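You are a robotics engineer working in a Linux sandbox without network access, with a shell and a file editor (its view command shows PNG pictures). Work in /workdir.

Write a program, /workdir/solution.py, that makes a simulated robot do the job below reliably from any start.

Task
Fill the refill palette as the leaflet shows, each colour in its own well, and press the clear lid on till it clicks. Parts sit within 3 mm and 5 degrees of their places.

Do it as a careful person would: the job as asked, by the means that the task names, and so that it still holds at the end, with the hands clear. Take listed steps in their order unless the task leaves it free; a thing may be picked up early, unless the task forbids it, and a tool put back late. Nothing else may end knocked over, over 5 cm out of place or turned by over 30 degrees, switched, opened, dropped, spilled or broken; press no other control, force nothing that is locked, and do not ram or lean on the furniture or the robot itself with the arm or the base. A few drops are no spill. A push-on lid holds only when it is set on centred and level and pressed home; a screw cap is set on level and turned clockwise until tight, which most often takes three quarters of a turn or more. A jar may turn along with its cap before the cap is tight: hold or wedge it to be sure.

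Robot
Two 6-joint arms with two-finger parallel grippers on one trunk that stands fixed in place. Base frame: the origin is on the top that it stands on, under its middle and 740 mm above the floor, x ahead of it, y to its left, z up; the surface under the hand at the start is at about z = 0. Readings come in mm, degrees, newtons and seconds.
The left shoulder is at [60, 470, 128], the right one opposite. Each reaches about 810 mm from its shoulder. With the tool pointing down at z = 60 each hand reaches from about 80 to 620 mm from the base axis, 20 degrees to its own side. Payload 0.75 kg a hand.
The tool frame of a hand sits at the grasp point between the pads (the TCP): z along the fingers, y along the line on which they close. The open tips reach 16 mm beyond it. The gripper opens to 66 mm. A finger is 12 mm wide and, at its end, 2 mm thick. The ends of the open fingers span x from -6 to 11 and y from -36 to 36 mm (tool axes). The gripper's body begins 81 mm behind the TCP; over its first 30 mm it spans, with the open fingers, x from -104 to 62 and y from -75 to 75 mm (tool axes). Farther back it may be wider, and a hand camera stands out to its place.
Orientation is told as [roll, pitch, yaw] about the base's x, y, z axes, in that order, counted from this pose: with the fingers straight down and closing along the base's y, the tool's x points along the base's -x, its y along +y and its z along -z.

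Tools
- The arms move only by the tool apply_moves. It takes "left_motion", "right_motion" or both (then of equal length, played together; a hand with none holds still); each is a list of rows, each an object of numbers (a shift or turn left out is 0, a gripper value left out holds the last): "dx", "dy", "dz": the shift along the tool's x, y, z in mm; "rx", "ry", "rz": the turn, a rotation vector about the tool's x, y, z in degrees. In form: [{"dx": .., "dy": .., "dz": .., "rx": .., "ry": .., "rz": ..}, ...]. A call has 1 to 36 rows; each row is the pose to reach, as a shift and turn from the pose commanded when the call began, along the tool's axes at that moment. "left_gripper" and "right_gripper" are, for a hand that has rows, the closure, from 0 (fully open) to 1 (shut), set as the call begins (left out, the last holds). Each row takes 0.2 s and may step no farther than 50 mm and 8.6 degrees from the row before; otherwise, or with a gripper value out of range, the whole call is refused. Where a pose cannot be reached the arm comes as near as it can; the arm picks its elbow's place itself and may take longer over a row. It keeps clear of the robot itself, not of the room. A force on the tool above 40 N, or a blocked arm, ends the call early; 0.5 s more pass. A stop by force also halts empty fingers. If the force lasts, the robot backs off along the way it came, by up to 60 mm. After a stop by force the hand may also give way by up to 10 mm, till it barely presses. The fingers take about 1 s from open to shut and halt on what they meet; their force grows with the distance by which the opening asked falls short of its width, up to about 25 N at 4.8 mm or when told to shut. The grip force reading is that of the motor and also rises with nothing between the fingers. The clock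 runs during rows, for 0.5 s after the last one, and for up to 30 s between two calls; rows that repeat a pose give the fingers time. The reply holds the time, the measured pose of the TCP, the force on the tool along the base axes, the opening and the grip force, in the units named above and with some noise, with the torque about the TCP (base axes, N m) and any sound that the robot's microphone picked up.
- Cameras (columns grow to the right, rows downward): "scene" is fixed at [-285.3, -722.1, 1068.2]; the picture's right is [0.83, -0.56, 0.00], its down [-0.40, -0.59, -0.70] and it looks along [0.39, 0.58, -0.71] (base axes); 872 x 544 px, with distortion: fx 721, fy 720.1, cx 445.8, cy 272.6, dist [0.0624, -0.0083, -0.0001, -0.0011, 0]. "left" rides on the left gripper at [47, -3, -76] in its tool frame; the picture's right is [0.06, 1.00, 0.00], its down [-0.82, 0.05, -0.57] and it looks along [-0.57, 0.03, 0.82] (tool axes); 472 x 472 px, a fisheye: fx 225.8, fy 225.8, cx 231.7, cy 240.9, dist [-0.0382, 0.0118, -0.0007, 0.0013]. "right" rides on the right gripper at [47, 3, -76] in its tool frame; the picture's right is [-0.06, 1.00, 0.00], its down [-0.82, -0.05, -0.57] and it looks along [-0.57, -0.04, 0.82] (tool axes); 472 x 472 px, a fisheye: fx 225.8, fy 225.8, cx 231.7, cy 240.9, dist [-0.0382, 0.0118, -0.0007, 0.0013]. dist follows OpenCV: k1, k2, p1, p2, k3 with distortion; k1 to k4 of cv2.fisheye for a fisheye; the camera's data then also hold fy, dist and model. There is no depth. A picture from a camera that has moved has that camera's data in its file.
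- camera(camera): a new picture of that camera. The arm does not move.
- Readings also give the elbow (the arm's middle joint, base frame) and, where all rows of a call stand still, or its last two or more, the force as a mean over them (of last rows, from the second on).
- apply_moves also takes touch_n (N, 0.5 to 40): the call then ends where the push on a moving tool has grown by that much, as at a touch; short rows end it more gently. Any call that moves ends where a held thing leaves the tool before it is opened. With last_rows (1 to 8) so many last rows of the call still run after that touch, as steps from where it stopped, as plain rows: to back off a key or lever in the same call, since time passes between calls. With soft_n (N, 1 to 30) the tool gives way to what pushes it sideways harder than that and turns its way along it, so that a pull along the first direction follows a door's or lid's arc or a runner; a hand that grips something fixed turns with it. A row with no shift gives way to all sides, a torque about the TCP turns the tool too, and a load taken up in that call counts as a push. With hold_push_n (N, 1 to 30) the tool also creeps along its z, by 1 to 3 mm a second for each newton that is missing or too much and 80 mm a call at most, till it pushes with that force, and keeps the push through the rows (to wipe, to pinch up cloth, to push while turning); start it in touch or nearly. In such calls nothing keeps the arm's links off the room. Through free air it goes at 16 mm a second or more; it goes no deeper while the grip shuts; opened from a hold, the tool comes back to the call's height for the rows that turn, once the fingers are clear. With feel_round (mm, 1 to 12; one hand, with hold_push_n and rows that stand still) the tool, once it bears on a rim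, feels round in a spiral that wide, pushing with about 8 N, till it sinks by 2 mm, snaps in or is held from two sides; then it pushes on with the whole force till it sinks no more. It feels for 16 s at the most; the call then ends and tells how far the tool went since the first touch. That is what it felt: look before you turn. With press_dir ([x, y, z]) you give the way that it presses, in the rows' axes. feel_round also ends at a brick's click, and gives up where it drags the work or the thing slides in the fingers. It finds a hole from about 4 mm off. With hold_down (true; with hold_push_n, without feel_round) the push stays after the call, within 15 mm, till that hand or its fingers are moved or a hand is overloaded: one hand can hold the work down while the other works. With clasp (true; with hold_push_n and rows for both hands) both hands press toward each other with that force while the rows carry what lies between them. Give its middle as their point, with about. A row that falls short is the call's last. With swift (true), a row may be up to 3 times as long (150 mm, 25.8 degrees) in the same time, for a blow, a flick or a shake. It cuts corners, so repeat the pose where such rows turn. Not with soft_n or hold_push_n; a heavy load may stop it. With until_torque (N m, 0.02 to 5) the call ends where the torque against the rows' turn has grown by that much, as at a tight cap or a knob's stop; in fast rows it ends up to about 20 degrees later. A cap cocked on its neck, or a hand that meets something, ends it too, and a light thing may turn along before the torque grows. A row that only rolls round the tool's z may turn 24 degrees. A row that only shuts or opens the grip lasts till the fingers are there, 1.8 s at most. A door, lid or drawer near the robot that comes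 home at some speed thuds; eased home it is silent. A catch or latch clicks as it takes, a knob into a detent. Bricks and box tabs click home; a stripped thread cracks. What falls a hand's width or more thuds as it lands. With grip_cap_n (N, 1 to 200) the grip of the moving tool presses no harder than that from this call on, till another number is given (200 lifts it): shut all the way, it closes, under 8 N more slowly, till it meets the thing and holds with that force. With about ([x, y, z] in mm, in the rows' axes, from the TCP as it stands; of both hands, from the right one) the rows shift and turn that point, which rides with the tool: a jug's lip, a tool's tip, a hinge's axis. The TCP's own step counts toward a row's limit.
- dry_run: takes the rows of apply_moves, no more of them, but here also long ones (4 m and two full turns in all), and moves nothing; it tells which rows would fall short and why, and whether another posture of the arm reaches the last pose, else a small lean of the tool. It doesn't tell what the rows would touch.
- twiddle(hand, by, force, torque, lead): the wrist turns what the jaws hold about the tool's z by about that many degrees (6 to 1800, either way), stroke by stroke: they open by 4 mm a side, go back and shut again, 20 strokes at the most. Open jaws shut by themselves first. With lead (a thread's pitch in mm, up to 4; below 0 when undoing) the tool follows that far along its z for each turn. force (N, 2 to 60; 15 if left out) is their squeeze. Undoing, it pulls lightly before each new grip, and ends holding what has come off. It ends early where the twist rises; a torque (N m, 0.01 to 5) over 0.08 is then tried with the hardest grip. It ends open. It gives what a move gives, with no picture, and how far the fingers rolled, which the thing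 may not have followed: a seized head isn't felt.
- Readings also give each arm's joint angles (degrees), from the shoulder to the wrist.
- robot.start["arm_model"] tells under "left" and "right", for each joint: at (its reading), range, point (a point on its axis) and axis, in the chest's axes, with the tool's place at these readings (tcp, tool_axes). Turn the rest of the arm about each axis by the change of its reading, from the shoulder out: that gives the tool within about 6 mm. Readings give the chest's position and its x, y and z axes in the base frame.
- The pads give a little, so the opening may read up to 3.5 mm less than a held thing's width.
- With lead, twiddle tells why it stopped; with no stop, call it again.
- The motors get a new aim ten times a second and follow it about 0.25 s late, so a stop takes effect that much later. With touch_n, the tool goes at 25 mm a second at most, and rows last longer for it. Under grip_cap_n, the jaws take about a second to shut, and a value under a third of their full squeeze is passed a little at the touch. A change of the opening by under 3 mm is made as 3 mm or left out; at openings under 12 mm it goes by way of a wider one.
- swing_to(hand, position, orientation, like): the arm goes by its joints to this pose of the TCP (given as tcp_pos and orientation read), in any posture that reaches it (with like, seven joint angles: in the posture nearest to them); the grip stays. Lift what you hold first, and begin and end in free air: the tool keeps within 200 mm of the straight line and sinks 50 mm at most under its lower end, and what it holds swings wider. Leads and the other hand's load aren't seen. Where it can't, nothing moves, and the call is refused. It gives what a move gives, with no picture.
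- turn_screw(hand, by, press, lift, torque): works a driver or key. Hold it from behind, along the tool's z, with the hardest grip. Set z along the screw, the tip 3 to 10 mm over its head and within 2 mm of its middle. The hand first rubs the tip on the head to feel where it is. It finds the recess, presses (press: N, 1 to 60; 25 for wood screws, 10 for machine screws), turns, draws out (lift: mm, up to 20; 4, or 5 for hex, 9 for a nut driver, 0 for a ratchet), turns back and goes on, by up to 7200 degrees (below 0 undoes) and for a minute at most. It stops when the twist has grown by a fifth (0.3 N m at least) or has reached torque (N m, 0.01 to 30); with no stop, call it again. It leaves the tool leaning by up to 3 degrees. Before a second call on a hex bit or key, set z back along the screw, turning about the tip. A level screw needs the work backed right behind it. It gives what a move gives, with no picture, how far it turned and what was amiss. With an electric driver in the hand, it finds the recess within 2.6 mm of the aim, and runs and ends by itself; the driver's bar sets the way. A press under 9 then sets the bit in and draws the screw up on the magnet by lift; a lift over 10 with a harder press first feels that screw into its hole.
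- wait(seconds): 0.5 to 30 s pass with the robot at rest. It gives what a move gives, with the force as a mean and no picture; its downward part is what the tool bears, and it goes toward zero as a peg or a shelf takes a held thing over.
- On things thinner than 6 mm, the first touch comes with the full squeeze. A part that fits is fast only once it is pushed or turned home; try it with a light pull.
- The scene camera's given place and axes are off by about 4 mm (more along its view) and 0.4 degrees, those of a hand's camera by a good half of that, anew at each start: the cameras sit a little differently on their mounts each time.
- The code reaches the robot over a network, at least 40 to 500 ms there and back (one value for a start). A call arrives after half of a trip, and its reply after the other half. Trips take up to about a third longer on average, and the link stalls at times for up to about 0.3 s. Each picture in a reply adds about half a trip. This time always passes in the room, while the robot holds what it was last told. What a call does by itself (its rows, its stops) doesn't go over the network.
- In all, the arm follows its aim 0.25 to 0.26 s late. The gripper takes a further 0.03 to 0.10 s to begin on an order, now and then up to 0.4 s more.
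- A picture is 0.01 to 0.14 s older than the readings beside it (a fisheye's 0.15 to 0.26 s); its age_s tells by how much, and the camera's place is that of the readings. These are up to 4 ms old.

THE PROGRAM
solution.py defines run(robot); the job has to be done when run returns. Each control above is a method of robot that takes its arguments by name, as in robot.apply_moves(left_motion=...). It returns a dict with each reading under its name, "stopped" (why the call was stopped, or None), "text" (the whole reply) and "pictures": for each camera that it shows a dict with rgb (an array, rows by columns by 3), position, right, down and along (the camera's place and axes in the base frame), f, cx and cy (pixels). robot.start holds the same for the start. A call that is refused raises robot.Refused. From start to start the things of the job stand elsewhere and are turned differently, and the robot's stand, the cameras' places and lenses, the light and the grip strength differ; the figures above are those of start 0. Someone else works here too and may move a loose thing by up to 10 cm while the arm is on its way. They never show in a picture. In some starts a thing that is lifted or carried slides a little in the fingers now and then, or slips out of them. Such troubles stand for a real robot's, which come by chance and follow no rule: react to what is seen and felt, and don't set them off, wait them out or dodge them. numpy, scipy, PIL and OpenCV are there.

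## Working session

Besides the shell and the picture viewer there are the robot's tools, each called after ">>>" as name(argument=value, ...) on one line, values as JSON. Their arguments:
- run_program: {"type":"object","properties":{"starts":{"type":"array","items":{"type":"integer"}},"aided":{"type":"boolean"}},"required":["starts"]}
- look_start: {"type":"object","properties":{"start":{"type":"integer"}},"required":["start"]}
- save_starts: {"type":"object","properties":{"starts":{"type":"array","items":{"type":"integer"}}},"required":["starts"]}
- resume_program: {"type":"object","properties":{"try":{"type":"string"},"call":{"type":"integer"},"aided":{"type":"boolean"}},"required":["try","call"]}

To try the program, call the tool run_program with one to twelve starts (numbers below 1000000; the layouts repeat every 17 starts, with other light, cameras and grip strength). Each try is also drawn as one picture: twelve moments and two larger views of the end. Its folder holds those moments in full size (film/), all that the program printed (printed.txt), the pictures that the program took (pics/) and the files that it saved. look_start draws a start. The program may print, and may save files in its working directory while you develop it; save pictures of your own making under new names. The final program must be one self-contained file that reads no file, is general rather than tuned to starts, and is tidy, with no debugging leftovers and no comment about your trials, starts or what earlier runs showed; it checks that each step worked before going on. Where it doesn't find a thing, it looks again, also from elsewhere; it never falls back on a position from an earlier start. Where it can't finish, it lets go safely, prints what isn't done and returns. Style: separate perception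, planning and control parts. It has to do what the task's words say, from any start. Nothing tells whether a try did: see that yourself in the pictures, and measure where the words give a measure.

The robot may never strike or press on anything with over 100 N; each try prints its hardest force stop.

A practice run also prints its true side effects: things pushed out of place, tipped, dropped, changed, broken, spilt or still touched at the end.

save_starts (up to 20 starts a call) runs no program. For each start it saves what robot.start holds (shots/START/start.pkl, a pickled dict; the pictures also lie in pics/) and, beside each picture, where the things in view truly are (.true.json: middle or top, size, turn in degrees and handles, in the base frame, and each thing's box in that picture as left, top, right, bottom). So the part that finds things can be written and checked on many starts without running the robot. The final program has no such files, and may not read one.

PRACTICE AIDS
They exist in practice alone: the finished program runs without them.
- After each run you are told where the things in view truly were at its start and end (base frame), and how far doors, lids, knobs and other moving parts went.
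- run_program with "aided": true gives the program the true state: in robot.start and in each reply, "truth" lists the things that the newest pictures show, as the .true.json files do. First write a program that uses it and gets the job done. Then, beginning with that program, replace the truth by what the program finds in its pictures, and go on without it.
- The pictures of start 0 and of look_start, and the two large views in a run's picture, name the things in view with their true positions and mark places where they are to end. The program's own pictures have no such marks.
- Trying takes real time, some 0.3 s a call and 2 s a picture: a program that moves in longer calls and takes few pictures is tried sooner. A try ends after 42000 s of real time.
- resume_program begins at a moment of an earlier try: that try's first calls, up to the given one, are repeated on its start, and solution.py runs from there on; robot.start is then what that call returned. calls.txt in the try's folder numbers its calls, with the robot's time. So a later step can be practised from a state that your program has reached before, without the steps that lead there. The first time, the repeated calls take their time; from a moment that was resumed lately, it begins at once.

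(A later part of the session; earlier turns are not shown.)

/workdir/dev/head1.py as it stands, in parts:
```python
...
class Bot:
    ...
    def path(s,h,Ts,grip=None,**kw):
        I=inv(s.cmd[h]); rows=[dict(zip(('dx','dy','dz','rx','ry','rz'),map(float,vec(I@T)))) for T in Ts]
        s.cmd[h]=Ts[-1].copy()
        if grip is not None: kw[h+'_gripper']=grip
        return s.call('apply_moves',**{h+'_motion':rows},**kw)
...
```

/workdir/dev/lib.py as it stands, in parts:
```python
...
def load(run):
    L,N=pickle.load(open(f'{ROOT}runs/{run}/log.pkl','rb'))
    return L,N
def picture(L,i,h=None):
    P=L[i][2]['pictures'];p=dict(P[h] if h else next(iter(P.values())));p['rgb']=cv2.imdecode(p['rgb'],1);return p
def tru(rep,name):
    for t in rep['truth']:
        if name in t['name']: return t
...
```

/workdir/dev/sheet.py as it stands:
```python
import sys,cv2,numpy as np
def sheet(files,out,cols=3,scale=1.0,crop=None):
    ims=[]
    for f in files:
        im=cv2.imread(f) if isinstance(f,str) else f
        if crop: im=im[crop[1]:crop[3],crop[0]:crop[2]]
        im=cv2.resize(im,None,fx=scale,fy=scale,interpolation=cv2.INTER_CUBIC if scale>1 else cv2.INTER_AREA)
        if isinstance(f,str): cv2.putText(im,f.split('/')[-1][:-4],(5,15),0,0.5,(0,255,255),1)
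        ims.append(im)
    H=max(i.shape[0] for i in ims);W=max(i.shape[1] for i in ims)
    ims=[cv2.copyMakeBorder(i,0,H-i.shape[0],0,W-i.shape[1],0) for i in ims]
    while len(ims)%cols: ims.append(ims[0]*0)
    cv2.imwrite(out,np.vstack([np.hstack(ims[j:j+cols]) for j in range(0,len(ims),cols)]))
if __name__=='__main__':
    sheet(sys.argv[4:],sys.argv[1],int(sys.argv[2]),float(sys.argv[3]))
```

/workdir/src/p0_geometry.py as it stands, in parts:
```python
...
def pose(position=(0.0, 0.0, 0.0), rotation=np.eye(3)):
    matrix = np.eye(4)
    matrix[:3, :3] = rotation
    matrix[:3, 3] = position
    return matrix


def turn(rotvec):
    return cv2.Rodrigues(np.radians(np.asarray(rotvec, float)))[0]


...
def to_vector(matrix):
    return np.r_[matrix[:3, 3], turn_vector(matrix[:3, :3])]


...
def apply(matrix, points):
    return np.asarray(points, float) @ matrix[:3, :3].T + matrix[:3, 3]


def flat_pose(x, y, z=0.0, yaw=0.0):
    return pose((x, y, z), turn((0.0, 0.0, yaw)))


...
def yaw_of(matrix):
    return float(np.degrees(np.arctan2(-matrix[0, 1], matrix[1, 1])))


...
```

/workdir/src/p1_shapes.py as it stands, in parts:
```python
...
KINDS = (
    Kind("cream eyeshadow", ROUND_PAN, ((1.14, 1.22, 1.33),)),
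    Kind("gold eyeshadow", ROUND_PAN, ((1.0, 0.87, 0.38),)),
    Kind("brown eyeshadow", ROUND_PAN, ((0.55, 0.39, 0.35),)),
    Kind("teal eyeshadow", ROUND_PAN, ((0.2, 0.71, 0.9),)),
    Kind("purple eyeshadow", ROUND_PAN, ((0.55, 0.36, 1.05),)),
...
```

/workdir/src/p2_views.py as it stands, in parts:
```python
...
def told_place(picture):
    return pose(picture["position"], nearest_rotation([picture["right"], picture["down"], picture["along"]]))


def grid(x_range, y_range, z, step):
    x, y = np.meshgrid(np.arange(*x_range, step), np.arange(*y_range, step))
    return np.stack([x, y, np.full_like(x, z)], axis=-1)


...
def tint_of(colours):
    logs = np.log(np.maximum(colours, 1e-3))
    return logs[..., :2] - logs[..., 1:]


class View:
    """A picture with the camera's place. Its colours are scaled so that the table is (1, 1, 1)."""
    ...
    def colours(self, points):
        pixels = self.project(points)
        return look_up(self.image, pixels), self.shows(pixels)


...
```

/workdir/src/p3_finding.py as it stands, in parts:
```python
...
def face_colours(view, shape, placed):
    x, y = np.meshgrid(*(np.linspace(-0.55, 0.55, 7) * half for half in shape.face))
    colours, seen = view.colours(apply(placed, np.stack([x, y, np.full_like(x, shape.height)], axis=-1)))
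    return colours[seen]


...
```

>>> run_program(starts=[1,5,8,12], aided=true)

```text
start 1: the program ran to its end; ended at 97 s after 63 calls; force stops 0; side effects: none; picture: runs/014_start1/film.png
truly, at the start (base frame, mm): refill palette middle [252.0, 33.0, 7.0], turned -76.0 degrees; cream eyeshadow refill middle [66.0, 191.0, 6.0], turned 16.0 degrees; gold eyeshadow refill middle [283.0, 217.0, 10.0], turned -94.0 degrees; brown eyeshadow refill middle [293.0, 361.0, 10.0], turned -94.0 degrees; teal eyeshadow refill middle [83.0, 315.0, 6.0], turned -10.0 degrees; purple eyeshadow refill middle [239.0, 364.0, 10.0], turned -94.0 degrees; black eyeshadow refill middle [289.0, 313.0, 10.0], turned -94.0 degrees; pink blusher refill middle [344.0, 245.0, 10.0], turned -90.0 degrees; orange blusher refill middle [349.0, 325.0, 10.0], turned -99.0 degrees; double-ended brush middle [121.0, -162.0, 6.0], turned 6.0 degrees; mini lip gloss middle [208.0, -226.0, 10.0], turned -3.0 degrees; clear palette lid middle [310.0, -210.0, 28.0], turned -90.0 degrees; palette leaflet middle [520.0, 62.0, 133.0], turned -88.0 degrees; lid tray middle [280.0, -210.0, 13.0], turned -90.0 degrees; green eyeshadow refill middle [236.0, 317.0, 10.0], turned -94.0 degrees; refill tray middle [290.0, 289.0, 7.0], turned -94.0 degrees
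truly, at the end (base frame, mm): refill palette middle [251.0, 33.0, 7.0], turned -76.0 degrees; cream eyeshadow refill middle [66.0, 191.0, 6.0], turned 16.0 degrees; gold eyeshadow refill middle [283.0, 217.0, 10.0], turned -94.0 degrees; brown eyeshadow refill middle [293.0, 361.0, 10.0], turned -94.0 degrees; teal eyeshadow refill middle [83.0, 315.0, 6.0], turned -10.0 degrees; purple eyeshadow refill middle [239.0, 364.0, 10.0], turned -94.0 degrees; black eyeshadow refill middle [289.0, 313.0, 10.0], turned -94.0 degrees; pink blusher refill middle [344.0, 245.0, 10.0], turned -90.0 degrees; orange blusher refill middle [349.0, 325.0, 10.0], turned -99.0 degrees; double-ended brush middle [121.0, -162.0, 6.0], turned 6.0 degrees; mini lip gloss middle [208.0, -226.0, 10.0], turned -3.0 degrees; clear palette lid middle [251.0, 33.0, 27.0], turned 104.0 degrees; lid tray middle [280.0, -210.0, 13.0], turned -90.0 degrees; green eyeshadow refill middle [236.0, 317.0, 10.0], turned -94.0 degrees; refill tray middle [290.0, 289.0, 7.0], turned -94.0 degrees; blue eyeshadow refill middle [286.0, 265.0, 10.0], turned -94.0 degrees
shift [ 1.5  0.4  0.   0.   0.  -1.2]
held [ 4.6 -0.4 42.7  0.3 -0.1 89.8] 0.991869918699187
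pal [-0.5 -0.7  0.2 -0.1  0.1  0.1] 0.7993311036789298
pal [ 0.3  0.3  0.  -0.   0.  -0. ] 0.7720588235294118
True
wait [ 1.7 -0.7 12.9 -0.3 -0.7  0. ] [ 0.3  1.2 -0.7] None []
sink [0.2 0.2 2.9 0.  0.1 0. ] [-1.5 -3.4 -2. ] None []
sink2 [ 0.5 -0.3  2.7 -0.3 -0.1  0. ] [1.2 6.2 4.7] None []
F5 [ 0.2 -0.5  2.6 -0.6 -0.1  0.1] [-0.6 -1.7  4.2] None []
F10 [ 0.1 -0.3  2.5 -0.6  0.   0. ] [-1.2 -1.4  9.3] None []
F15 [ 0.  -0.3  2.4 -0.6  0.1  0. ] [-0.6 -1.7 12.3] None []
F20 [ 0.3 -0.2  1.1 -0.8  0.2  0.2] [ 1.   2.5 16. ] None []
F25 [ 0.4 -0.3  1.1 -0.9  0.2  0.2] [ 2.4  8.9 20.5] None []
F30 [ 0.4 -0.4  1.  -1.   0.2  0.2] [ 0.   1.4 20.2] None []
F0 [ 1.8 -0.9  2.  -0.5  0.   0.1] [ 1.5  0.6 -4.5] None []
time_s: 80.8
left_tcp_pos: [330.1, 481.0, 222.8]
left_orientation: [0.2, -0.1, 0.2]
left_force: [-0.2, 0.1, 0.1]
left_mean force: [0.07, -0.09, -0.05]
left_wrist_torque: [0.02, -0.02, 0.0]
left_opening: 66.0
left_finger_force: 0.1
left_joint angles: [-2.2, -16.8, 0.0, 108.7, -0.2, 88.0, -2.0]
left_elbow: [29.9, 469.1, 432.1]
right_tcp_pos: [244.7, 36.2, 52.1]
right_orientation: [-2.4, -0.4, -164.3]
right_force: [1.5, 0.6, -4.5]
right_mean force: [-0.85, -3.44, -3.9]
right_wrist_torque: [-0.08, 0.07, -0.01]
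right_opening: 21.1
right_finger_force: 33.2
right_joint angles: [69.3, 40.5, 0.0, 62.2, 1.7, 75.6, -126.8]
right_elbow: [145.0, -244.9, 316.9]
right joints allow a turn about the tool's z of: [300.0, -40.0]
chest position: [-0.2, -0.0, 127.8]
chest axes: [[1.0, 0.0, 0.0], [0.0, 1.0, 0.0], [0.0, 0.0, 1.0]]
pull [ 1.7  0.2  3.4 -0.2  0.1  0.4] [-1.4 -0.6 -6.1] None []
calls 64 pics 20 real 107 cpu 3

start 5: the program ran to its end; ended at 111 s after 59 calls; force stops 0; side effects: none; picture: runs/014_start5/film.png
truly, at the start (base frame, mm): refill palette middle [303.0, 16.0, 7.0], turned 10.0 degrees; cream eyeshadow refill middle [83.0, 243.0, 6.0], turned 66.0 degrees; gold eyeshadow refill middle [283.0, 213.0, 10.0], turned -90.0 degrees; brown eyeshadow refill middle [283.0, 357.0, 10.0], turned -90.0 degrees; teal eyeshadow refill middle [98.0, 176.0, 6.0], turned -96.0 degrees; purple eyeshadow refill middle [229.0, 357.0, 10.0], turned -90.0 degrees; black eyeshadow refill middle [283.0, 309.0, 10.0], turned -90.0 degrees; pink blusher refill middle [342.0, 245.0, 10.0], turned -86.0 degrees; orange blusher refill middle [342.0, 325.0, 10.0], turned -95.0 degrees; double-ended brush middle [97.0, -115.0, 6.0], turned -58.0 degrees; mini lip gloss middle [121.0, -207.0, 6.0], turned 62.0 degrees; clear palette lid middle [310.0, -210.0, 28.0], turned -90.0 degrees; palette leaflet middle [517.0, 69.0, 133.0], turned -89.0 degrees; lid tray middle [280.0, -210.0, 13.0], turned -90.0 degrees; green eyeshadow refill middle [229.0, 309.0, 10.0], turned -90.0 degrees; blue eyeshadow refill middle [283.0, 261.0, 10.0], turned -90.0 degrees
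truly, at the end (base frame, mm): refill palette middle [302.0, 15.0, 7.0], turned 10.0 degrees; cream eyeshadow refill middle [83.0, 243.0, 6.0], turned 66.0 degrees; gold eyeshadow refill middle [283.0, 213.0, 10.0], turned -90.0 degrees; brown eyeshadow refill middle [283.0, 357.0, 10.0], turned -90.0 degrees; teal eyeshadow refill middle [98.0, 176.0, 6.0], turned -96.0 degrees; purple eyeshadow refill middle [229.0, 357.0, 10.0], turned -90.0 degrees; black eyeshadow refill middle [283.0, 309.0, 10.0], turned -90.0 degrees; pink blusher refill middle [342.0, 245.0, 10.0], turned -86.0 degrees; orange blusher refill middle [342.0, 325.0, 10.0], turned -95.0 degrees; double-ended brush middle [97.0, -115.0, 6.0], turned -58.0 degrees; mini lip gloss middle [121.0, -207.0, 6.0], turned 62.0 degrees; clear palette lid middle [302.0, 15.0, 27.0], turned -170.0 degrees; lid tray middle [280.0, -210.0, 13.0], turned -90.0 degrees; green eyeshadow refill middle [229.0, 309.0, 10.0], turned -90.0 degrees; refill tray middle [285.0, 285.0, 7.0], turned -90.0 degrees; blue eyeshadow refill middle [283.0, 261.0, 10.0], turned -90.0 degrees
shift [-10.4   6.1   0.    0.    0.   -0. ]
held [ 4.1  0.1 43.4 -0.6  0.9  0.3] 0.9758064516129032
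pal [ 0.4  1.  -0.6 -0.1 -0.   0. ] 0.6879194630872483
pal [-0.2 -0.2  0.1  0.  -0.1 -0. ] 0.6344086021505376
True
wait [-1.  -1.1 13.2 -0.2  0.1  0.1] [-2.  -5.3 -1.6] None []
sink [-0.1 -0.2  2.7  0.9 -0.7  0.1] [-1.3 -4.6 -0.7] None []
sink2 [ 0.4 -0.   2.6  1.4 -1.1  0.1] [0.2 0.5 2.1] None []
F5 [ 0.5  0.1  2.4  1.4 -1.1  0.1] [-1.3 -4.8  5.5] None []
F10 [ 0.9  1.1  0.8  1.7 -1.4 -0. ] [-0.2 -2.  10.7] None []
F15 [ 0.9  1.   0.8  1.6 -1.4 -0. ] [-1.7 -4.3 12.5] None []
F20 [ 1.   0.9  0.7  1.4 -1.5 -0.1] [-0.9 -2.6 16.1] None []
F25 [ 1.1  0.8  0.7  1.3 -1.6 -0.1] [ 2.6  3.  22.2] None []
F30 [ 1.1  0.8  0.7  1.3 -1.6 -0.1] [ 1.3  1.6 24.7] None []
F0 [ 0.8  1.   0.6  1.4 -1.4 -0.1] [ 2.4  3.  -2.2] None []
time_s: 91.6
left_tcp_pos: [329.4, 480.8, 219.3]
left_orientation: [0.0, -0.3, -0.2]
left_force: [-0.1, -0.5, -0.2]
left_mean force: [0.19, 0.06, -0.44]
left_wrist_torque: [0.0, 0.01, 0.0]
left_opening: 66.0
left_finger_force: 0.0
left_joint angles: [-2.3, -17.1, 0.0, 109.6, 0.0, 87.2, -2.5]
left_elbow: [29.2, 469.1, 432.0]
right_tcp_pos: [298.9, 22.8, 51.1]
right_orientation: [1.1, 0.4, -167.7]
right_force: [2.4, 3.0, -2.2]
right_mean force: [1.9, 3.56, -0.86]
right_wrist_torque: [0.27, 0.12, -0.03]
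right_opening: 21.1
right_finger_force: 28.9
right_joint angles: [64.5, 44.8, 0.0, 54.5, -1.0, 81.3, -127.7]
right_elbow: [168.9, -240.9, 299.1]
right joints allow a turn about the tool's z of: [300.0, -40.0]
chest position: [0.0, 0.0, 128.1]
chest axes: [[1.0, 0.0, 0.0], [0.0, 1.0, 0.0], [0.0, 0.0, 1.0]]
pull [ 2.4  2.1  1.3  1.8 -1.5 -0.2] [-2.  -4.2 -5.7] None []
calls 60 pics 20 real 122 cpu 3

start 8: the program ran to its end; ended at 112 s after 60 calls; force stops 0; side effects: none; picture: runs/014_start8/film.png
truly, at the start (base frame, mm): refill palette middle [287.0, 23.0, 7.0], turned -87.0 degrees; cream eyeshadow refill middle [99.0, 304.0, 6.0], turned 121.0 degrees; gold eyeshadow refill middle [283.0, 213.0, 10.0], turned -90.0 degrees; brown eyeshadow refill middle [283.0, 357.0, 10.0], turned -90.0 degrees; teal eyeshadow refill middle [87.0, 203.0, 6.0], turned 135.0 degrees; purple eyeshadow refill middle [229.0, 357.0, 10.0], turned -90.0 degrees; black eyeshadow refill middle [283.0, 309.0, 10.0], turned -90.0 degrees; pink blusher refill middle [342.0, 245.0, 10.0], turned -86.0 degrees; orange blusher refill middle [342.0, 325.0, 10.0], turned -95.0 degrees; double-ended brush middle [102.0, -183.0, 6.0], turned 116.0 degrees; mini lip gloss middle [182.0, -66.0, 6.0], turned -83.0 degrees; clear palette lid middle [315.0, -220.0, 28.0], turned -88.0 degrees; palette leaflet middle [515.0, 60.0, 133.0], turned -90.0 degrees; blue eyeshadow refill middle [283.0, 261.0, 10.0], turned -90.0 degrees; refill tray middle [285.0, 285.0, 7.0], turned -90.0 degrees; green eyeshadow refill middle [229.0, 309.0, 10.0], turned -90.0 degrees
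truly, at the end (base frame, mm): refill palette middle [286.0, 23.0, 7.0], turned -88.0 degrees; cream eyeshadow refill middle [99.0, 304.0, 6.0], turned 121.0 degrees; gold eyeshadow refill middle [283.0, 213.0, 10.0], turned -90.0 degrees; brown eyeshadow refill middle [283.0, 357.0, 10.0], turned -90.0 degrees; teal eyeshadow refill middle [87.0, 203.0, 6.0], turned 135.0 degrees; purple eyeshadow refill middle [229.0, 357.0, 10.0], turned -90.0 degrees; black eyeshadow refill middle [283.0, 309.0, 10.0], turned -90.0 degrees; pink blusher refill middle [342.0, 245.0, 10.0], turned -86.0 degrees; orange blusher refill middle [342.0, 325.0, 10.0], turned -95.0 degrees; double-ended brush middle [102.0, -183.0, 6.0], turned 116.0 degrees; mini lip gloss middle [182.0, -66.0, 6.0], turned -83.0 degrees; clear palette lid middle [286.0, 23.0, 27.0], turned 92.0 degrees; lid tray middle [285.0, -221.0, 13.0], turned -88.0 degrees; green eyeshadow refill middle [229.0, 309.0, 10.0], turned -90.0 degrees; refill tray middle [285.0, 285.0, 7.0], turned -90.0 degrees; blue eyeshadow refill middle [283.0, 261.0, 10.0], turned -90.0 degrees
shift [-8.9  4.4  0.   0.   0.  -0.2]
held [ 3.7 -0.1 43.  -1.  -0.1 90. ] 0.991869918699187
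pal [-0.6  0.5 -0.3 -0.   0.  -0.2] 0.7072368421052632
pal [-0.1 -0.4 -0.4  0.   0.1  0.1] 0.7323420074349443
True
wait [ 0.7 -0.1 11.3 -0.1 -0.3 -0. ] [-0.8 -0.8 -2.4] None []
sink [-0.4  0.5  3.1  0.2  0.4 -0.1] [-0.7 -2.1 -0.1] None []
sink2 [-0.3  0.2  3.   0.1  0.3 -0.1] [-1.  -2.9  1.5] None []
F5 [ 0.   0.3  2.8  0.1  0.2 -0.1] [ 2.4  3.6 10.3] None []
F10 [-0.3  0.7  1.6  0.3  0.2  0. ] [0.8 1.8 9.5] None []
F15 [-0.3  0.8  1.6  0.3  0.2  0. ] [ 2.1  4.  13.8] None []
F20 [-0.2  0.9  1.6  0.6  0.1  0. ] [ 2.7  4.  15.9] None []
F25 [-0.1  1.   1.6  0.6  0.1  0. ] [ 4.1  7.2 20.9] None []
F30 [-0.1  1.1  1.6  0.6  0.1  0. ] [ 1.7  4.  19.4] None []
F0 [-0.5  0.4  1.6  0.2  0.3 -0.1] [0.  2.6 0.9] None []
time_s: 92.2
left_tcp_pos: [330.0, 478.5, 221.1]
left_orientation: [0.1, -0.3, -0.3]
left_force: [-0.5, -0.6, 0.3]
left_mean force: [-0.2, 0.05, 0.03]
left_wrist_torque: [-0.01, -0.01, 0.0]
left_opening: 66.0
left_finger_force: 0.0
left_joint angles: [-1.7, -17.0, 0.0, 109.2, -0.1, 87.6, -2.0]
left_elbow: [29.0, 469.1, 432.1]
right_tcp_pos: [280.5, 28.9, 55.1]
right_orientation: [-1.3, 2.6, -174.3]
right_force: [0.0, 2.6, 0.9]
right_mean force: [0.32, 1.92, 0.98]
right_wrist_torque: [0.05, 0.18, -0.01]
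right_opening: 21.0
right_finger_force: 33.5
right_joint angles: [66.7, 41.4, 0.0, 60.0, -1.7, 76.2, -118.7]
right_elbow: [156.0, -247.1, 314.0]
right joints allow a turn about the tool's z of: [290.0, -50.0]
chest position: [0.1, 0.0, 127.9]
chest axes: [[1.0, 0.0, 0.0], [0.0, 1.0, 0.0], [0.0, 0.0, 1.0]]
pull [0.3 1.2 2.4 0.3 0.2 0.1] [ 0.4  1.7 -4.5] None []
calls 61 pics 20 real 119 cpu 3

start 12: the program ran to its end; ended at 97 s after 64 calls; force stops 0; side effects: none; picture: runs/014_start12/film.png
truly, at the start (base frame, mm): refill palette middle [260.0, 46.0, 7.0], turned 83.0 degrees; cream eyeshadow refill middle [123.0, 187.0, 6.0], turned 125.0 degrees; gold eyeshadow refill middle [286.0, 209.0, 10.0], turned -92.0 degrees; brown eyeshadow refill middle [290.0, 353.0, 10.0], turned -92.0 degrees; teal eyeshadow refill middle [62.0, 213.0, 6.0], turned 130.0 degrees; purple eyeshadow refill middle [237.0, 355.0, 10.0], turned -92.0 degrees; black eyeshadow refill middle [289.0, 305.0, 10.0], turned -92.0 degrees; pink blusher refill middle [346.0, 239.0, 10.0], turned -88.0 degrees; orange blusher refill middle [348.0, 319.0, 10.0], turned -97.0 degrees; double-ended brush middle [116.0, -128.0, 6.0], turned 176.0 degrees; mini lip gloss middle [108.0, -193.0, 6.0], turned -107.0 degrees; clear palette lid middle [310.0, -210.0, 28.0], turned -90.0 degrees; palette leaflet middle [514.0, 66.0, 133.0], turned -90.0 degrees; lid tray middle [280.0, -210.0, 13.0], turned -90.0 degrees; blue eyeshadow refill middle [287.0, 257.0, 10.0], turned -92.0 degrees; green eyeshadow refill middle [235.0, 307.0, 10.0], turned -92.0 degrees
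truly, at the end (base frame, mm): refill palette middle [260.0, 45.0, 7.0], turned 83.0 degrees; cream eyeshadow refill middle [123.0, 187.0, 6.0], turned 125.0 degrees; gold eyeshadow refill middle [286.0, 209.0, 10.0], turned -92.0 degrees; brown eyeshadow refill middle [290.0, 353.0, 10.0], turned -92.0 degrees; teal eyeshadow refill middle [62.0, 213.0, 6.0], turned 130.0 degrees; purple eyeshadow refill middle [237.0, 355.0, 10.0], turned -92.0 degrees; black eyeshadow refill middle [289.0, 305.0, 10.0], turned -92.0 degrees; pink blusher refill middle [346.0, 239.0, 10.0], turned -88.0 degrees; orange blusher refill middle [348.0, 319.0, 10.0], turned -97.0 degrees; double-ended brush middle [116.0, -128.0, 6.0], turned 176.0 degrees; mini lip gloss middle [108.0, -193.0, 6.0], turned -107.0 degrees; clear palette lid middle [260.0, 45.0, 27.0], turned 83.0 degrees; lid tray middle [280.0, -210.0, 13.0], turned -90.0 degrees; green eyeshadow refill middle [235.0, 307.0, 10.0], turned -92.0 degrees; refill tray middle [290.0, 281.0, 7.0], turned -92.0 degrees; blue eyeshadow refill middle [287.0, 257.0, 10.0], turned -92.0 degrees
shift [ 5.3  5.   0.   0.   0.  -0.7]
held [ 4.8  0.2 42.9 -0.6  0.2 -0.4] 0.967741935483871
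pal [ 0.6  0.5 -0.4 -0.1 -0.1  0. ] 0.8650306748466258
pal [-0.4 -0.2  0.6 -0.  -0.  -0. ] 0.8594249201277955
True
wait [ 0.5  0.1  9.8 -0.1 -0.4 -0.1] [-0.2 -0.6 -2.9] None []
sink [-0.1  0.3  2.1  0.2  0.4  0. ] [2.8 6.  2.8] None []
sink2 [-0.   0.2  2.1  0.3  0.5 -0.1] [-0.6 -1.2  1.1] None []
F5 [-0.3  0.4  2.1  0.4  0.5 -0.2] [-0.6 -3.   6.1] None []
F10 [-0.3  0.4  2.   0.4  0.5 -0.2] [ 1.4  2.7 13.9] None []
F15 [-0.2  0.4  1.9  0.4  0.4 -0.2] [ 2.   1.6 18.2] None []
F20 [-0.7  0.5  0.9  0.6  0.5 -0.2] [-0.6 -4.8 17.3] None []
F25 [-0.7  0.5  0.9  0.6  0.4 -0.2] [-0.9 -5.1 21.5] None []
F30 [-0.7  0.5  0.9  0.8  0.4 -0.2] [-0.8 -7.5 22.6] None []
F0 [-0.7 -0.5  1.9  0.4  0.6 -0.2] [ 0.8  0.8 -5. ] None []
time_s: 85.2
left_tcp_pos: [330.5, 480.9, 220.9]
left_orientation: [-0.2, 0.0, -0.2]
left_force: [0.1, -0.8, -0.3]
left_mean force: [-0.3, -0.1, 0.03]
left_wrist_torque: [0.01, 0.01, 0.0]
left_opening: 66.0
left_finger_force: 0.1
left_joint angles: [-2.5, -16.6, 0.0, 108.9, 0.2, 87.8, -2.7]
left_elbow: [30.9, 469.0, 433.0]
right_tcp_pos: [267.6, 44.5, 51.7]
right_orientation: [-0.6, 2.7, 88.1]
right_force: [0.8, 0.8, -5.0]
right_mean force: [-1.42, -2.72, -4.34]
right_wrist_torque: [-0.04, 0.07, -0.01]
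right_opening: 21.0
right_finger_force: 33.3
right_joint angles: [68.6, 48.7, 0.0, 47.0, -1.5, 86.6, -19.5]
right_elbow: [156.9, -224.1, 281.1]
right joints allow a turn about the tool's z of: [190.0, -150.0]
chest position: [-0.0, 0.1, 128.1]
chest axes: [[1.0, 0.0, -0.0001], [0.0, 1.0, 0.0], [0.0001, 0.0, 1.0]]
pull [-1.4  0.2  1.9  0.5  0.8 -0.1] [-2.  -4.1 -6.9] None []
calls 65 pics 20 real 113 cpu 3
```

```bash
cd /workdir && cat > dev/v7.py <<'E'
import sys;sys.path.insert(0,'/workdir/dev')
from lib import *
base=None
for s in (1,5,8,12):
    L,N=load(f'014_start{s}')
    keys=set(L[1][2].keys());lk={l.split(':')[0] for l in L[1][2]['text'].split('\n')}
    for i,(n,kw,r) in enumerate(L):
        if n!='apply_moves': continue
        ex=[l for l in r['text'].split('\n') if l.split(':')[0] not in lk and 'mean force' not in l and 'allow a turn' not in l]
        ek=[k for k in r if k not in keys and 'mean force' not in k and 'allow a turn' not in k]
        if ex or ek: print(s,i,ex,ek)
    print([i for i,k,d in N if k=='press'])
print(L[-8][2].keys())
ims=[]
for s in (1,5):
    L,N=load(f'014_start{s}')
    for i,k,d in N:
        if k in('lid_on','lid_pressed','lid_after','lid_side'): ims.append(picture(L,i)['rgb'][...,::-1].copy())
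sheet([ims[j] for j in (0,1,3,4,5,6,8,9)],'tmp/a.png',4)
E
python3 dev/v7.py; cat runs/014_start1/calls.txt | tail -25 | cut -c1-200
```

```text
1 48 ['heard: snap'] ['heard']
[45, 46, 47, 48, 49, 50, 51]
5 42 ['heard: snap'] ['heard']
[41, 42, 43, 44, 45, 46, 47]
8 43 ['heard: snap'] ['heard']
[42, 43, 44, 45, 46, 47, 48]
12 49 ['heard: snap'] ['heard']
[46, 47, 48, 49, 50, 51, 52]
dict_keys(['stopped', 'text', 'time_s', 'left_tcp_pos', 'left_orientation', 'left_force', 'left_mean force', 'left_wrist_torque', 'left_opening', 'left_finger_force', 'left_joint angles', 'left_elbow', 'right_tcp_pos', 'right_orientation', 'right_force', 'right_mean force', 'right_wrist_torque', 'right_opening', 'right_finger_force', 'right_joint angles', 'right_elbow', "right joints allow a turn about the tool's z of", 'chest position', 'chest axes', 'truth', 'pictures'])
39 67.7 s camera
40 69.0 s apply_moves
41 70.1 s apply_moves
42 71.3 s apply_moves
43 72.5 s apply_moves
44 72.5 s camera
45 73.8 s apply_moves
46 75.0 s apply_moves
47 76.1 s apply_moves
48 77.3 s apply_moves
49 78.5 s apply_moves
50 79.7 s apply_moves
51 80.8 s apply_moves
52 80.9 s camera
53 82.3 s apply_moves
54 82.4 s camera
55 83.8 s apply_moves
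56 85.6 s apply_moves
57 87.0 s apply_moves
58 87.1 s camera
59 88.7 s apply_moves
60 88.8 s camera
61 96.5 s apply_moves
62 96.5 s camera
63 96.6 s camera
```

View /workdir/tmp/a.png

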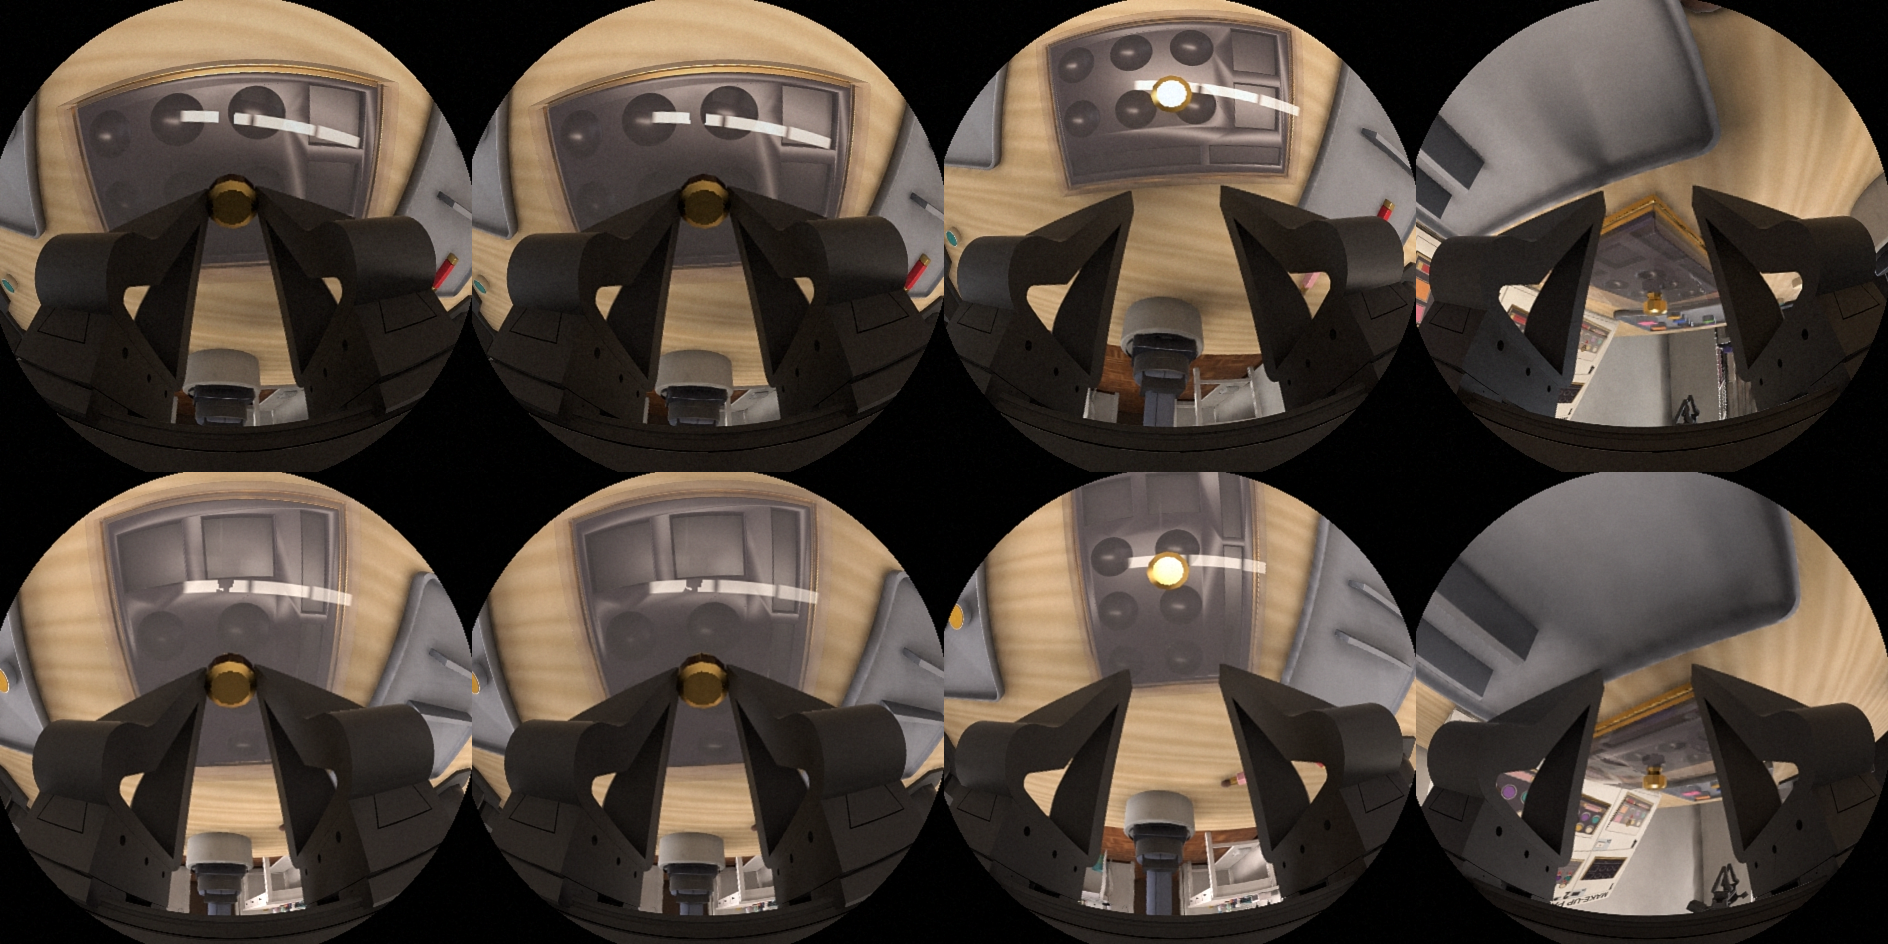

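```bash
cd /workdir && cp -r src tmp/src_v1 && cat > dev/v8.py <<'E'
import sys;sys.path.insert(0,'/workdir/dev')
from lib import *
KD={k.name:k for k in KINDS}
ims=[]
for s in (1,5):
    L,N=load(f'012_start{s}')
    for i,k,d in N:
        if d.get('part') in('brush','lip gloss') and k in('look','hover') and d['fit']:
            v=View(picture(L,i),d['place'],d['mount'],d['opening']);f=d['fit'];t=tru(L[i][2],d['part'][-5:])
            z=t['foot_top_z'][0];T=f['pose'];top=apply(T,(0,0,12));ray=top-v.eye;top=v.eye+ray*(z+12-v.eye[2])/ray[2]
            T=flat_pose(*top,yaw_of(T));print(s,i,k,d['part'],z,to_vector(f['pose']),v.eye)
            c,sn=v.colours(apply(T,grid((-55,55),(-12,12),0,.07)))
            im=(np.clip(c*np.array([1.18,1,.76])*.7,0,1)**.8*255).astype(np.uint8)[...,::-1].copy()
            for x in range(-54,55,2): cv2.line(im,(int((x+55)/.07),0),(int((x+55)/.07),25 if x%10==0 else 10),(0,255,0),1)
            for y in (-6,0,6): cv2.line(im,(0,int((y+12)/.07)),(im.shape[1],int((y+12)/.07)),(0,255,0),1) if y else 0
            ims.append(im)
sheet(ims,'tmp/a.png',1)
E
python3 dev/v8.py
```

```text
1 228 look lip gloss 4.0 [ 205.75 -229.62    2.58    0.      0.     -3.53] [ 209.23 -225.48  145.88]
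1 232 look brush 0.0 [ 119.31 -164.42    1.53    0.01    0.      4.12] [ 118.41 -159.45  146.89]
1 234 hover brush 0.0 [ 121.4  -164.14   -1.07    0.01    0.01    5.63] [  76.32 -165.15  114.17]
5 261 look brush 0.0 [  86.65 -113.59    1.46    0.      0.01  122.87] [  81.67 -117.17  144.85]
5 263 hover brush 0.0 [  85.59 -110.95   -2.76   -0.01    0.02  123.09] [ 107.56 -153.27  115.46]
```

View /workdir/tmp/a.png

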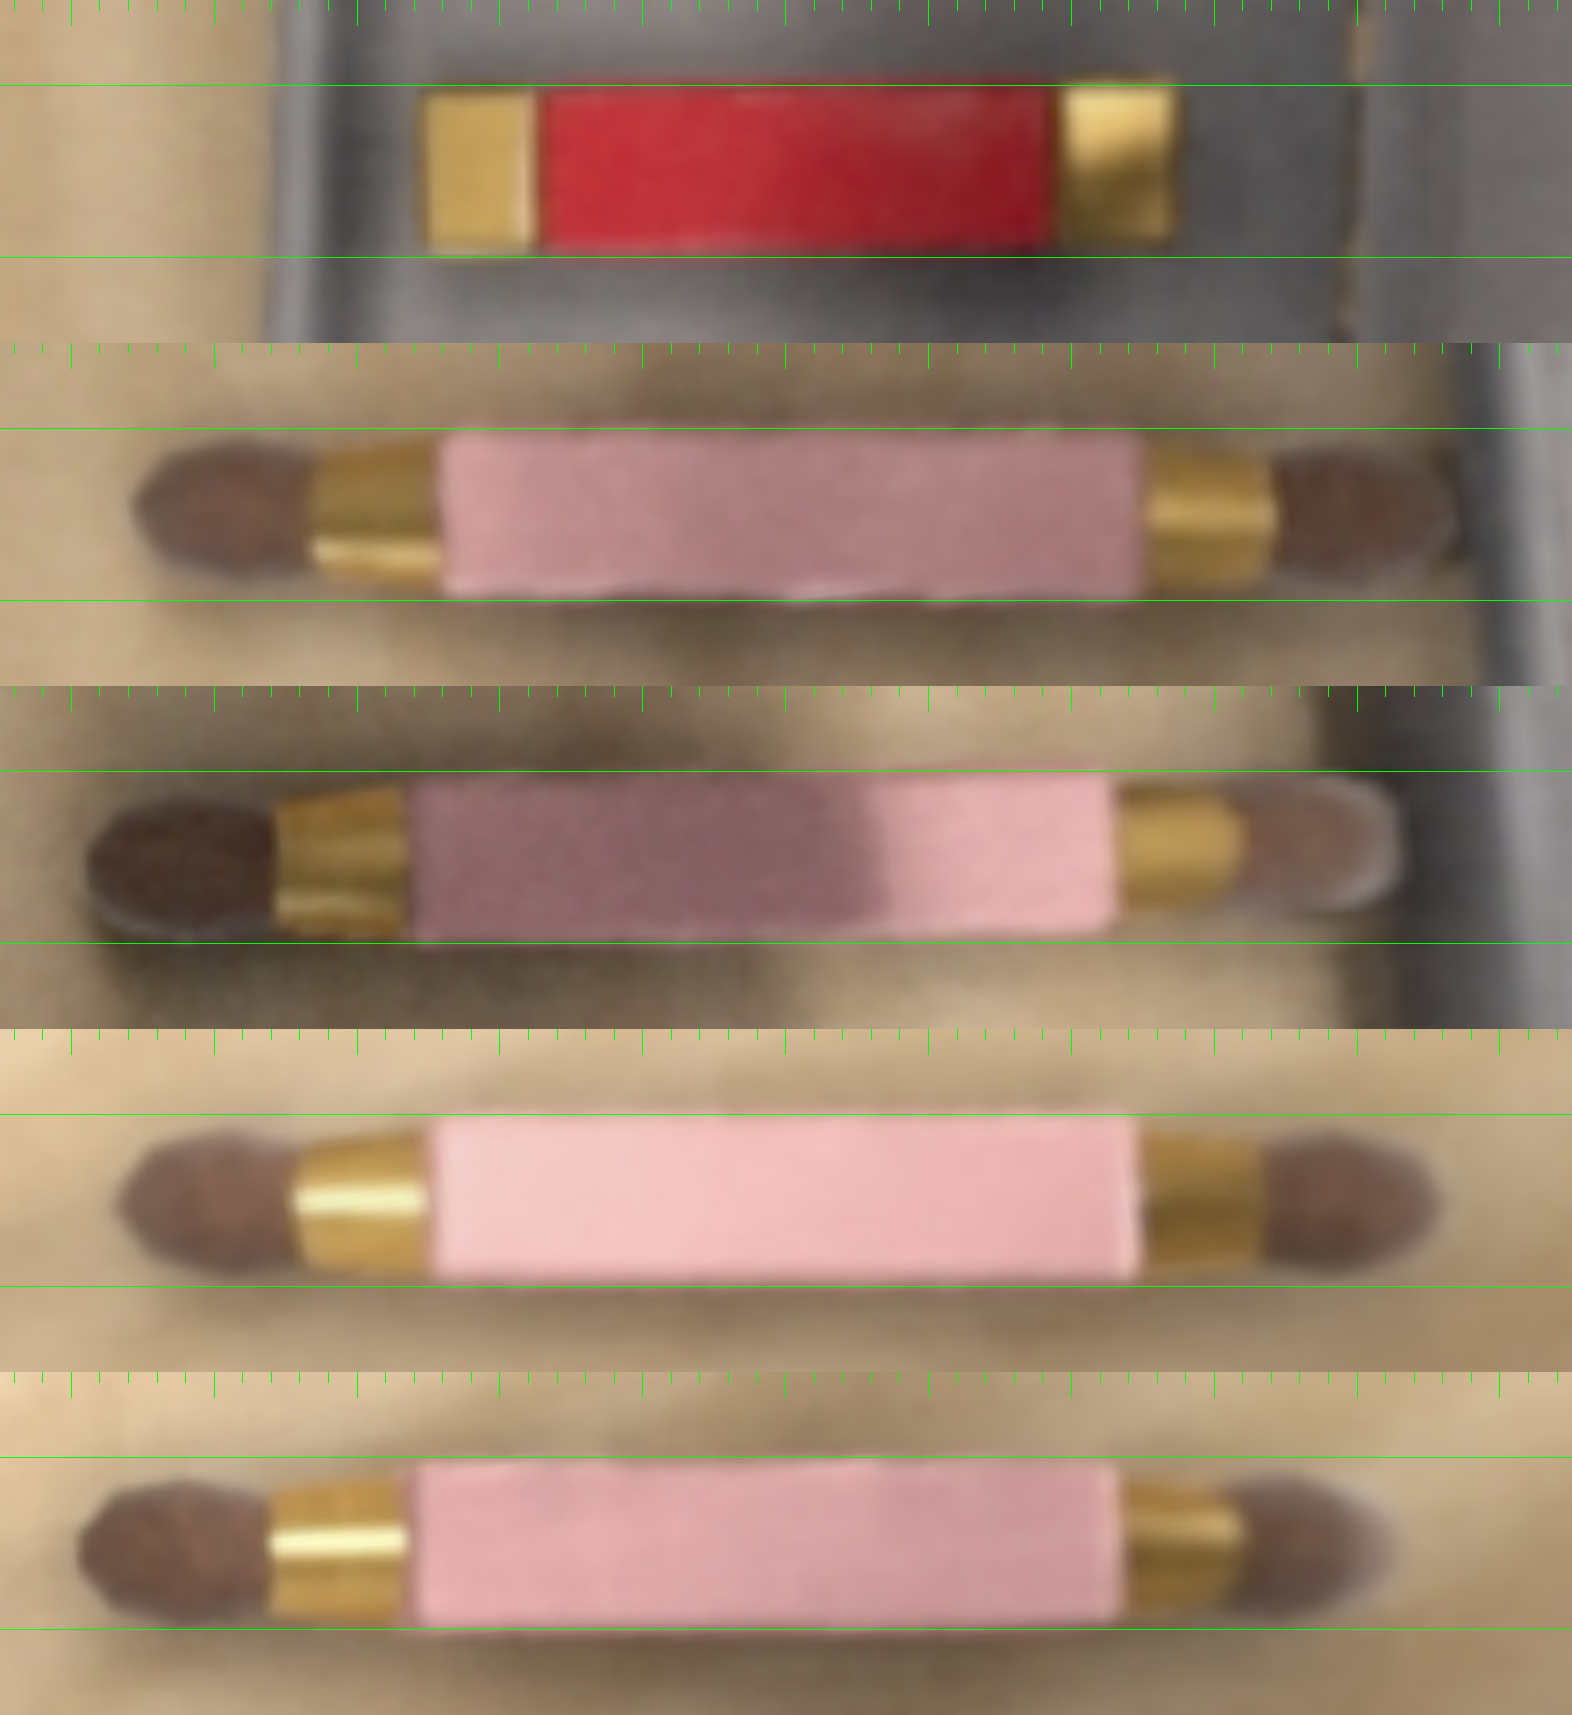

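```bash
cd /workdir && cat > dev/v9.py <<'E'
import sys;sys.path.insert(0,'/workdir/dev')
from lib import *
KD={k.name:k for k in KINDS}
C={k:[] for k in KD}
for s in (1,5,7,12):
    L,N=load(f'012_start{s}');last=None
    for i,k,d in N:
        if 'fit' not in d or k.startswith('pal'): continue
        if d['fit']: T=d['fit']['pose']
        elif 'held' in d: T=d['tool']@d['held']
        else: continue
        v=View(picture(L,i),d['place'],d['mount'],d['opening']);c=face_colours(v,KD[d['part']].shape,T)
        C[d['part']].append((s,k,np.median(c,0)))
for n,l in C.items():
    if not l: continue
    ref=np.array(KD[n].colours[0]);print(n,'ref tint',tint_of(ref),'level',ref.mean().round(2))
    for grp in (('look','after'),('hover',),('down','shut','lifted','carry25','carry13','in')):
        c=np.array([x[2] for x in l if x[1] in grp])
        if len(c): t=tint_of(c);lv=c.mean(1)/ref.mean();print('   ',grp[0].ljust(6),len(c),'rg',np.percentile(t[:,0],[0,50,100]),'gb',np.percentile(t[:,1],[0,50,100]),'lev',np.percentile(lv,[0,50,100]))
E
python3 dev/v9.py
```

```text
cream eyeshadow ref tint [-0.07 -0.09] level 1.23
    look   7 rg [-0.08 -0.05 -0.04] gb [-0.1  -0.09 -0.06] lev [0.59 0.88 1.08]
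    hover  4 rg [-0.05 -0.05 -0.04] gb [-0.09 -0.07 -0.05] lev [0.62 0.69 0.81]
    down   23 rg [-0.06 -0.03 -0.02] gb [-0.08 -0.07 -0.05] lev [0.32 0.54 0.68]
gold eyeshadow ref tint [0.14 0.83] level 0.75
    look   8 rg [0.14 0.15 0.18] gb [0.75 0.83 0.95] lev [0.64 0.89 1.17]
    hover  4 rg [0.16 0.16 0.16] gb [0.8  0.82 0.88] lev [0.74 0.75 0.77]
    down   24 rg [0.16 0.18 0.21] gb [0.77 0.87 1.02] lev [0.36 0.54 0.67]
brown eyeshadow ref tint [0.34 0.11] level 0.43
    look   7 rg [0.33 0.36 0.4 ] gb [0.05 0.12 0.18] lev [0.77 0.94 1.22]
    hover  3 rg [0.37 0.37 0.39] gb [0.14 0.15 0.16] lev [0.84 0.87 0.96]
    down   18 rg [0.32 0.39 0.41] gb [0.06 0.17 0.2 ] lev [0.36 0.62 0.82]
teal eyeshadow ref tint [-1.27 -0.24] level 0.6
    look   8 rg [-1.28 -1.21 -1.15] gb [-0.24 -0.24 -0.23] lev [0.61 0.94 1.25]
    hover  4 rg [-1.22 -1.17 -1.14] gb [-0.23 -0.23 -0.22] lev [0.57 0.72 0.79]
    down   24 rg [-1.35 -1.19 -1.09] gb [-0.25 -0.24 -0.21] lev [0.43 0.56 0.72]
purple eyeshadow ref tint [ 0.42 -1.07] level 0.65
    look   8 rg [0.4  0.41 0.46] gb [-1.13 -1.07 -1.01] lev [0.73 0.91 1.17]
    hover  4 rg [0.4  0.42 0.45] gb [-1.12 -1.08 -1.06] lev [0.71 0.84 1.05]
    down   24 rg [0.37 0.44 0.51] gb [-1.19 -1.09 -0.99] lev [0.47 0.53 0.9 ]
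black eyeshadow ref tint [-0.11 -0.25] level 0.3
    look   8 rg [-0.1  -0.07 -0.04] gb [-0.3  -0.26 -0.23] lev [0.73 1.   1.12]
    hover  4 rg [-0.08 -0.07 -0.06] gb [-0.28 -0.27 -0.24] lev [0.62 0.76 0.78]
    down   23 rg [-0.08 -0.06  0.11] gb [-0.32 -0.27  0.03] lev [0.42 0.51 0.67]
lip gloss ref tint [ 1.39 -0.44] level 0.48
    look   1 rg [1.45 1.45 1.45] gb [-0.42 -0.42 -0.42] lev [0.83 0.83 0.83]
brush ref tint [ 0.15 -0.25] level 1.09
    look   3 rg [0.02 0.13 0.2 ] gb [-0.27 -0.27 -0.25] lev [0.66 1.04 1.22]
    hover  2 rg [0.18 0.21 0.24] gb [-0.31 -0.3  -0.28] lev [0.5  0.69 0.89]
    down   8 rg [0.2  0.24 0.26] gb [-0.29 -0.28 -0.27] lev [0.32 0.59 0.74]
orange blusher ref tint [0.41 0.43] level 0.84
    look   8 rg [0.37 0.42 0.46] gb [0.4  0.44 0.49] lev [0.65 0.86 1.  ]
    hover  4 rg [0.44 0.46 0.49] gb [0.45 0.48 0.49] lev [0.52 0.57 0.81]
    down   23 rg [0.44 0.47 0.52] gb [0.4  0.46 0.53] lev [0.43 0.6  0.79]
pink blusher ref tint [ 0.55 -0.53] level 1.03
    look   8 rg [0.5  0.57 0.64] gb [-0.55 -0.54 -0.52] lev [0.57 0.92 1.03]
    hover  4 rg [0.6  0.63 0.65] gb [-0.57 -0.56 -0.54] lev [0.49 0.57 0.85]
    down   23 rg [0.59 0.64 0.7 ] gb [-0.59 -0.56 -0.52] lev [0.32 0.45 0.8 ]
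```

```bash
cd /workdir && cat > dev/w1.py <<'E'
import sys;sys.path.insert(0,'/workdir/dev')
from lib import *
ims=[]
for s in (1,8):
    L,N=load(f'013_start{s}')
    i=[j for j,l in enumerate(L) if l[0]=='camera'][0];p=picture(L,i);v=View(p,told_place(p));t=tru(L[i][2],'leaflet')
    B=flat_pose(*t['centre'][:2],0,t['yaw'])@pose((0,-96,0),turn((60,0,0)))
    def rect(v,B):
        c,sn=v.colours(apply(B,grid((-230,230),(-20,330),0,.5)))
        im=(np.clip(c*sn[...,None]*np.array([1.18,1,.76])*.62,0,1)**.8*255).astype(np.uint8)[::-1,:,::-1].copy()
        for x in range(-220,221,10): cv2.line(im,((x+230)*2,700),((x+230)*2,675 if x%50==0 else 690),(0,255,0),1)
        for y in range(-10,330,10): cv2.line(im,(920,700-(y+20)*2),(895 if y%50==0 else 910,700-(y+20)*2),(0,255,0),1)
        return im
    ims.append(rect(v,B))
    i,k,d=[x for x in N if x[1]=='leaflet'][0]
    ims.append(rect(View(picture(L,i),d['place'],d['mount'],d['opening']),d['leaflet']))
sheet(ims,'tmp/a.png',2)
E
python3 dev/w1.py
```

```text
Traceback (most recent call last):
  File "/workdir/dev/w1.py", line 7, in <module>
    B=flat_pose(*t['centre'][:2],0,t['yaw'])@pose((0,-96,0),turn((60,0,0)))
                 ~^^^^^^^^^^
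TypeError: 'NoneType' object is not subscriptable
```

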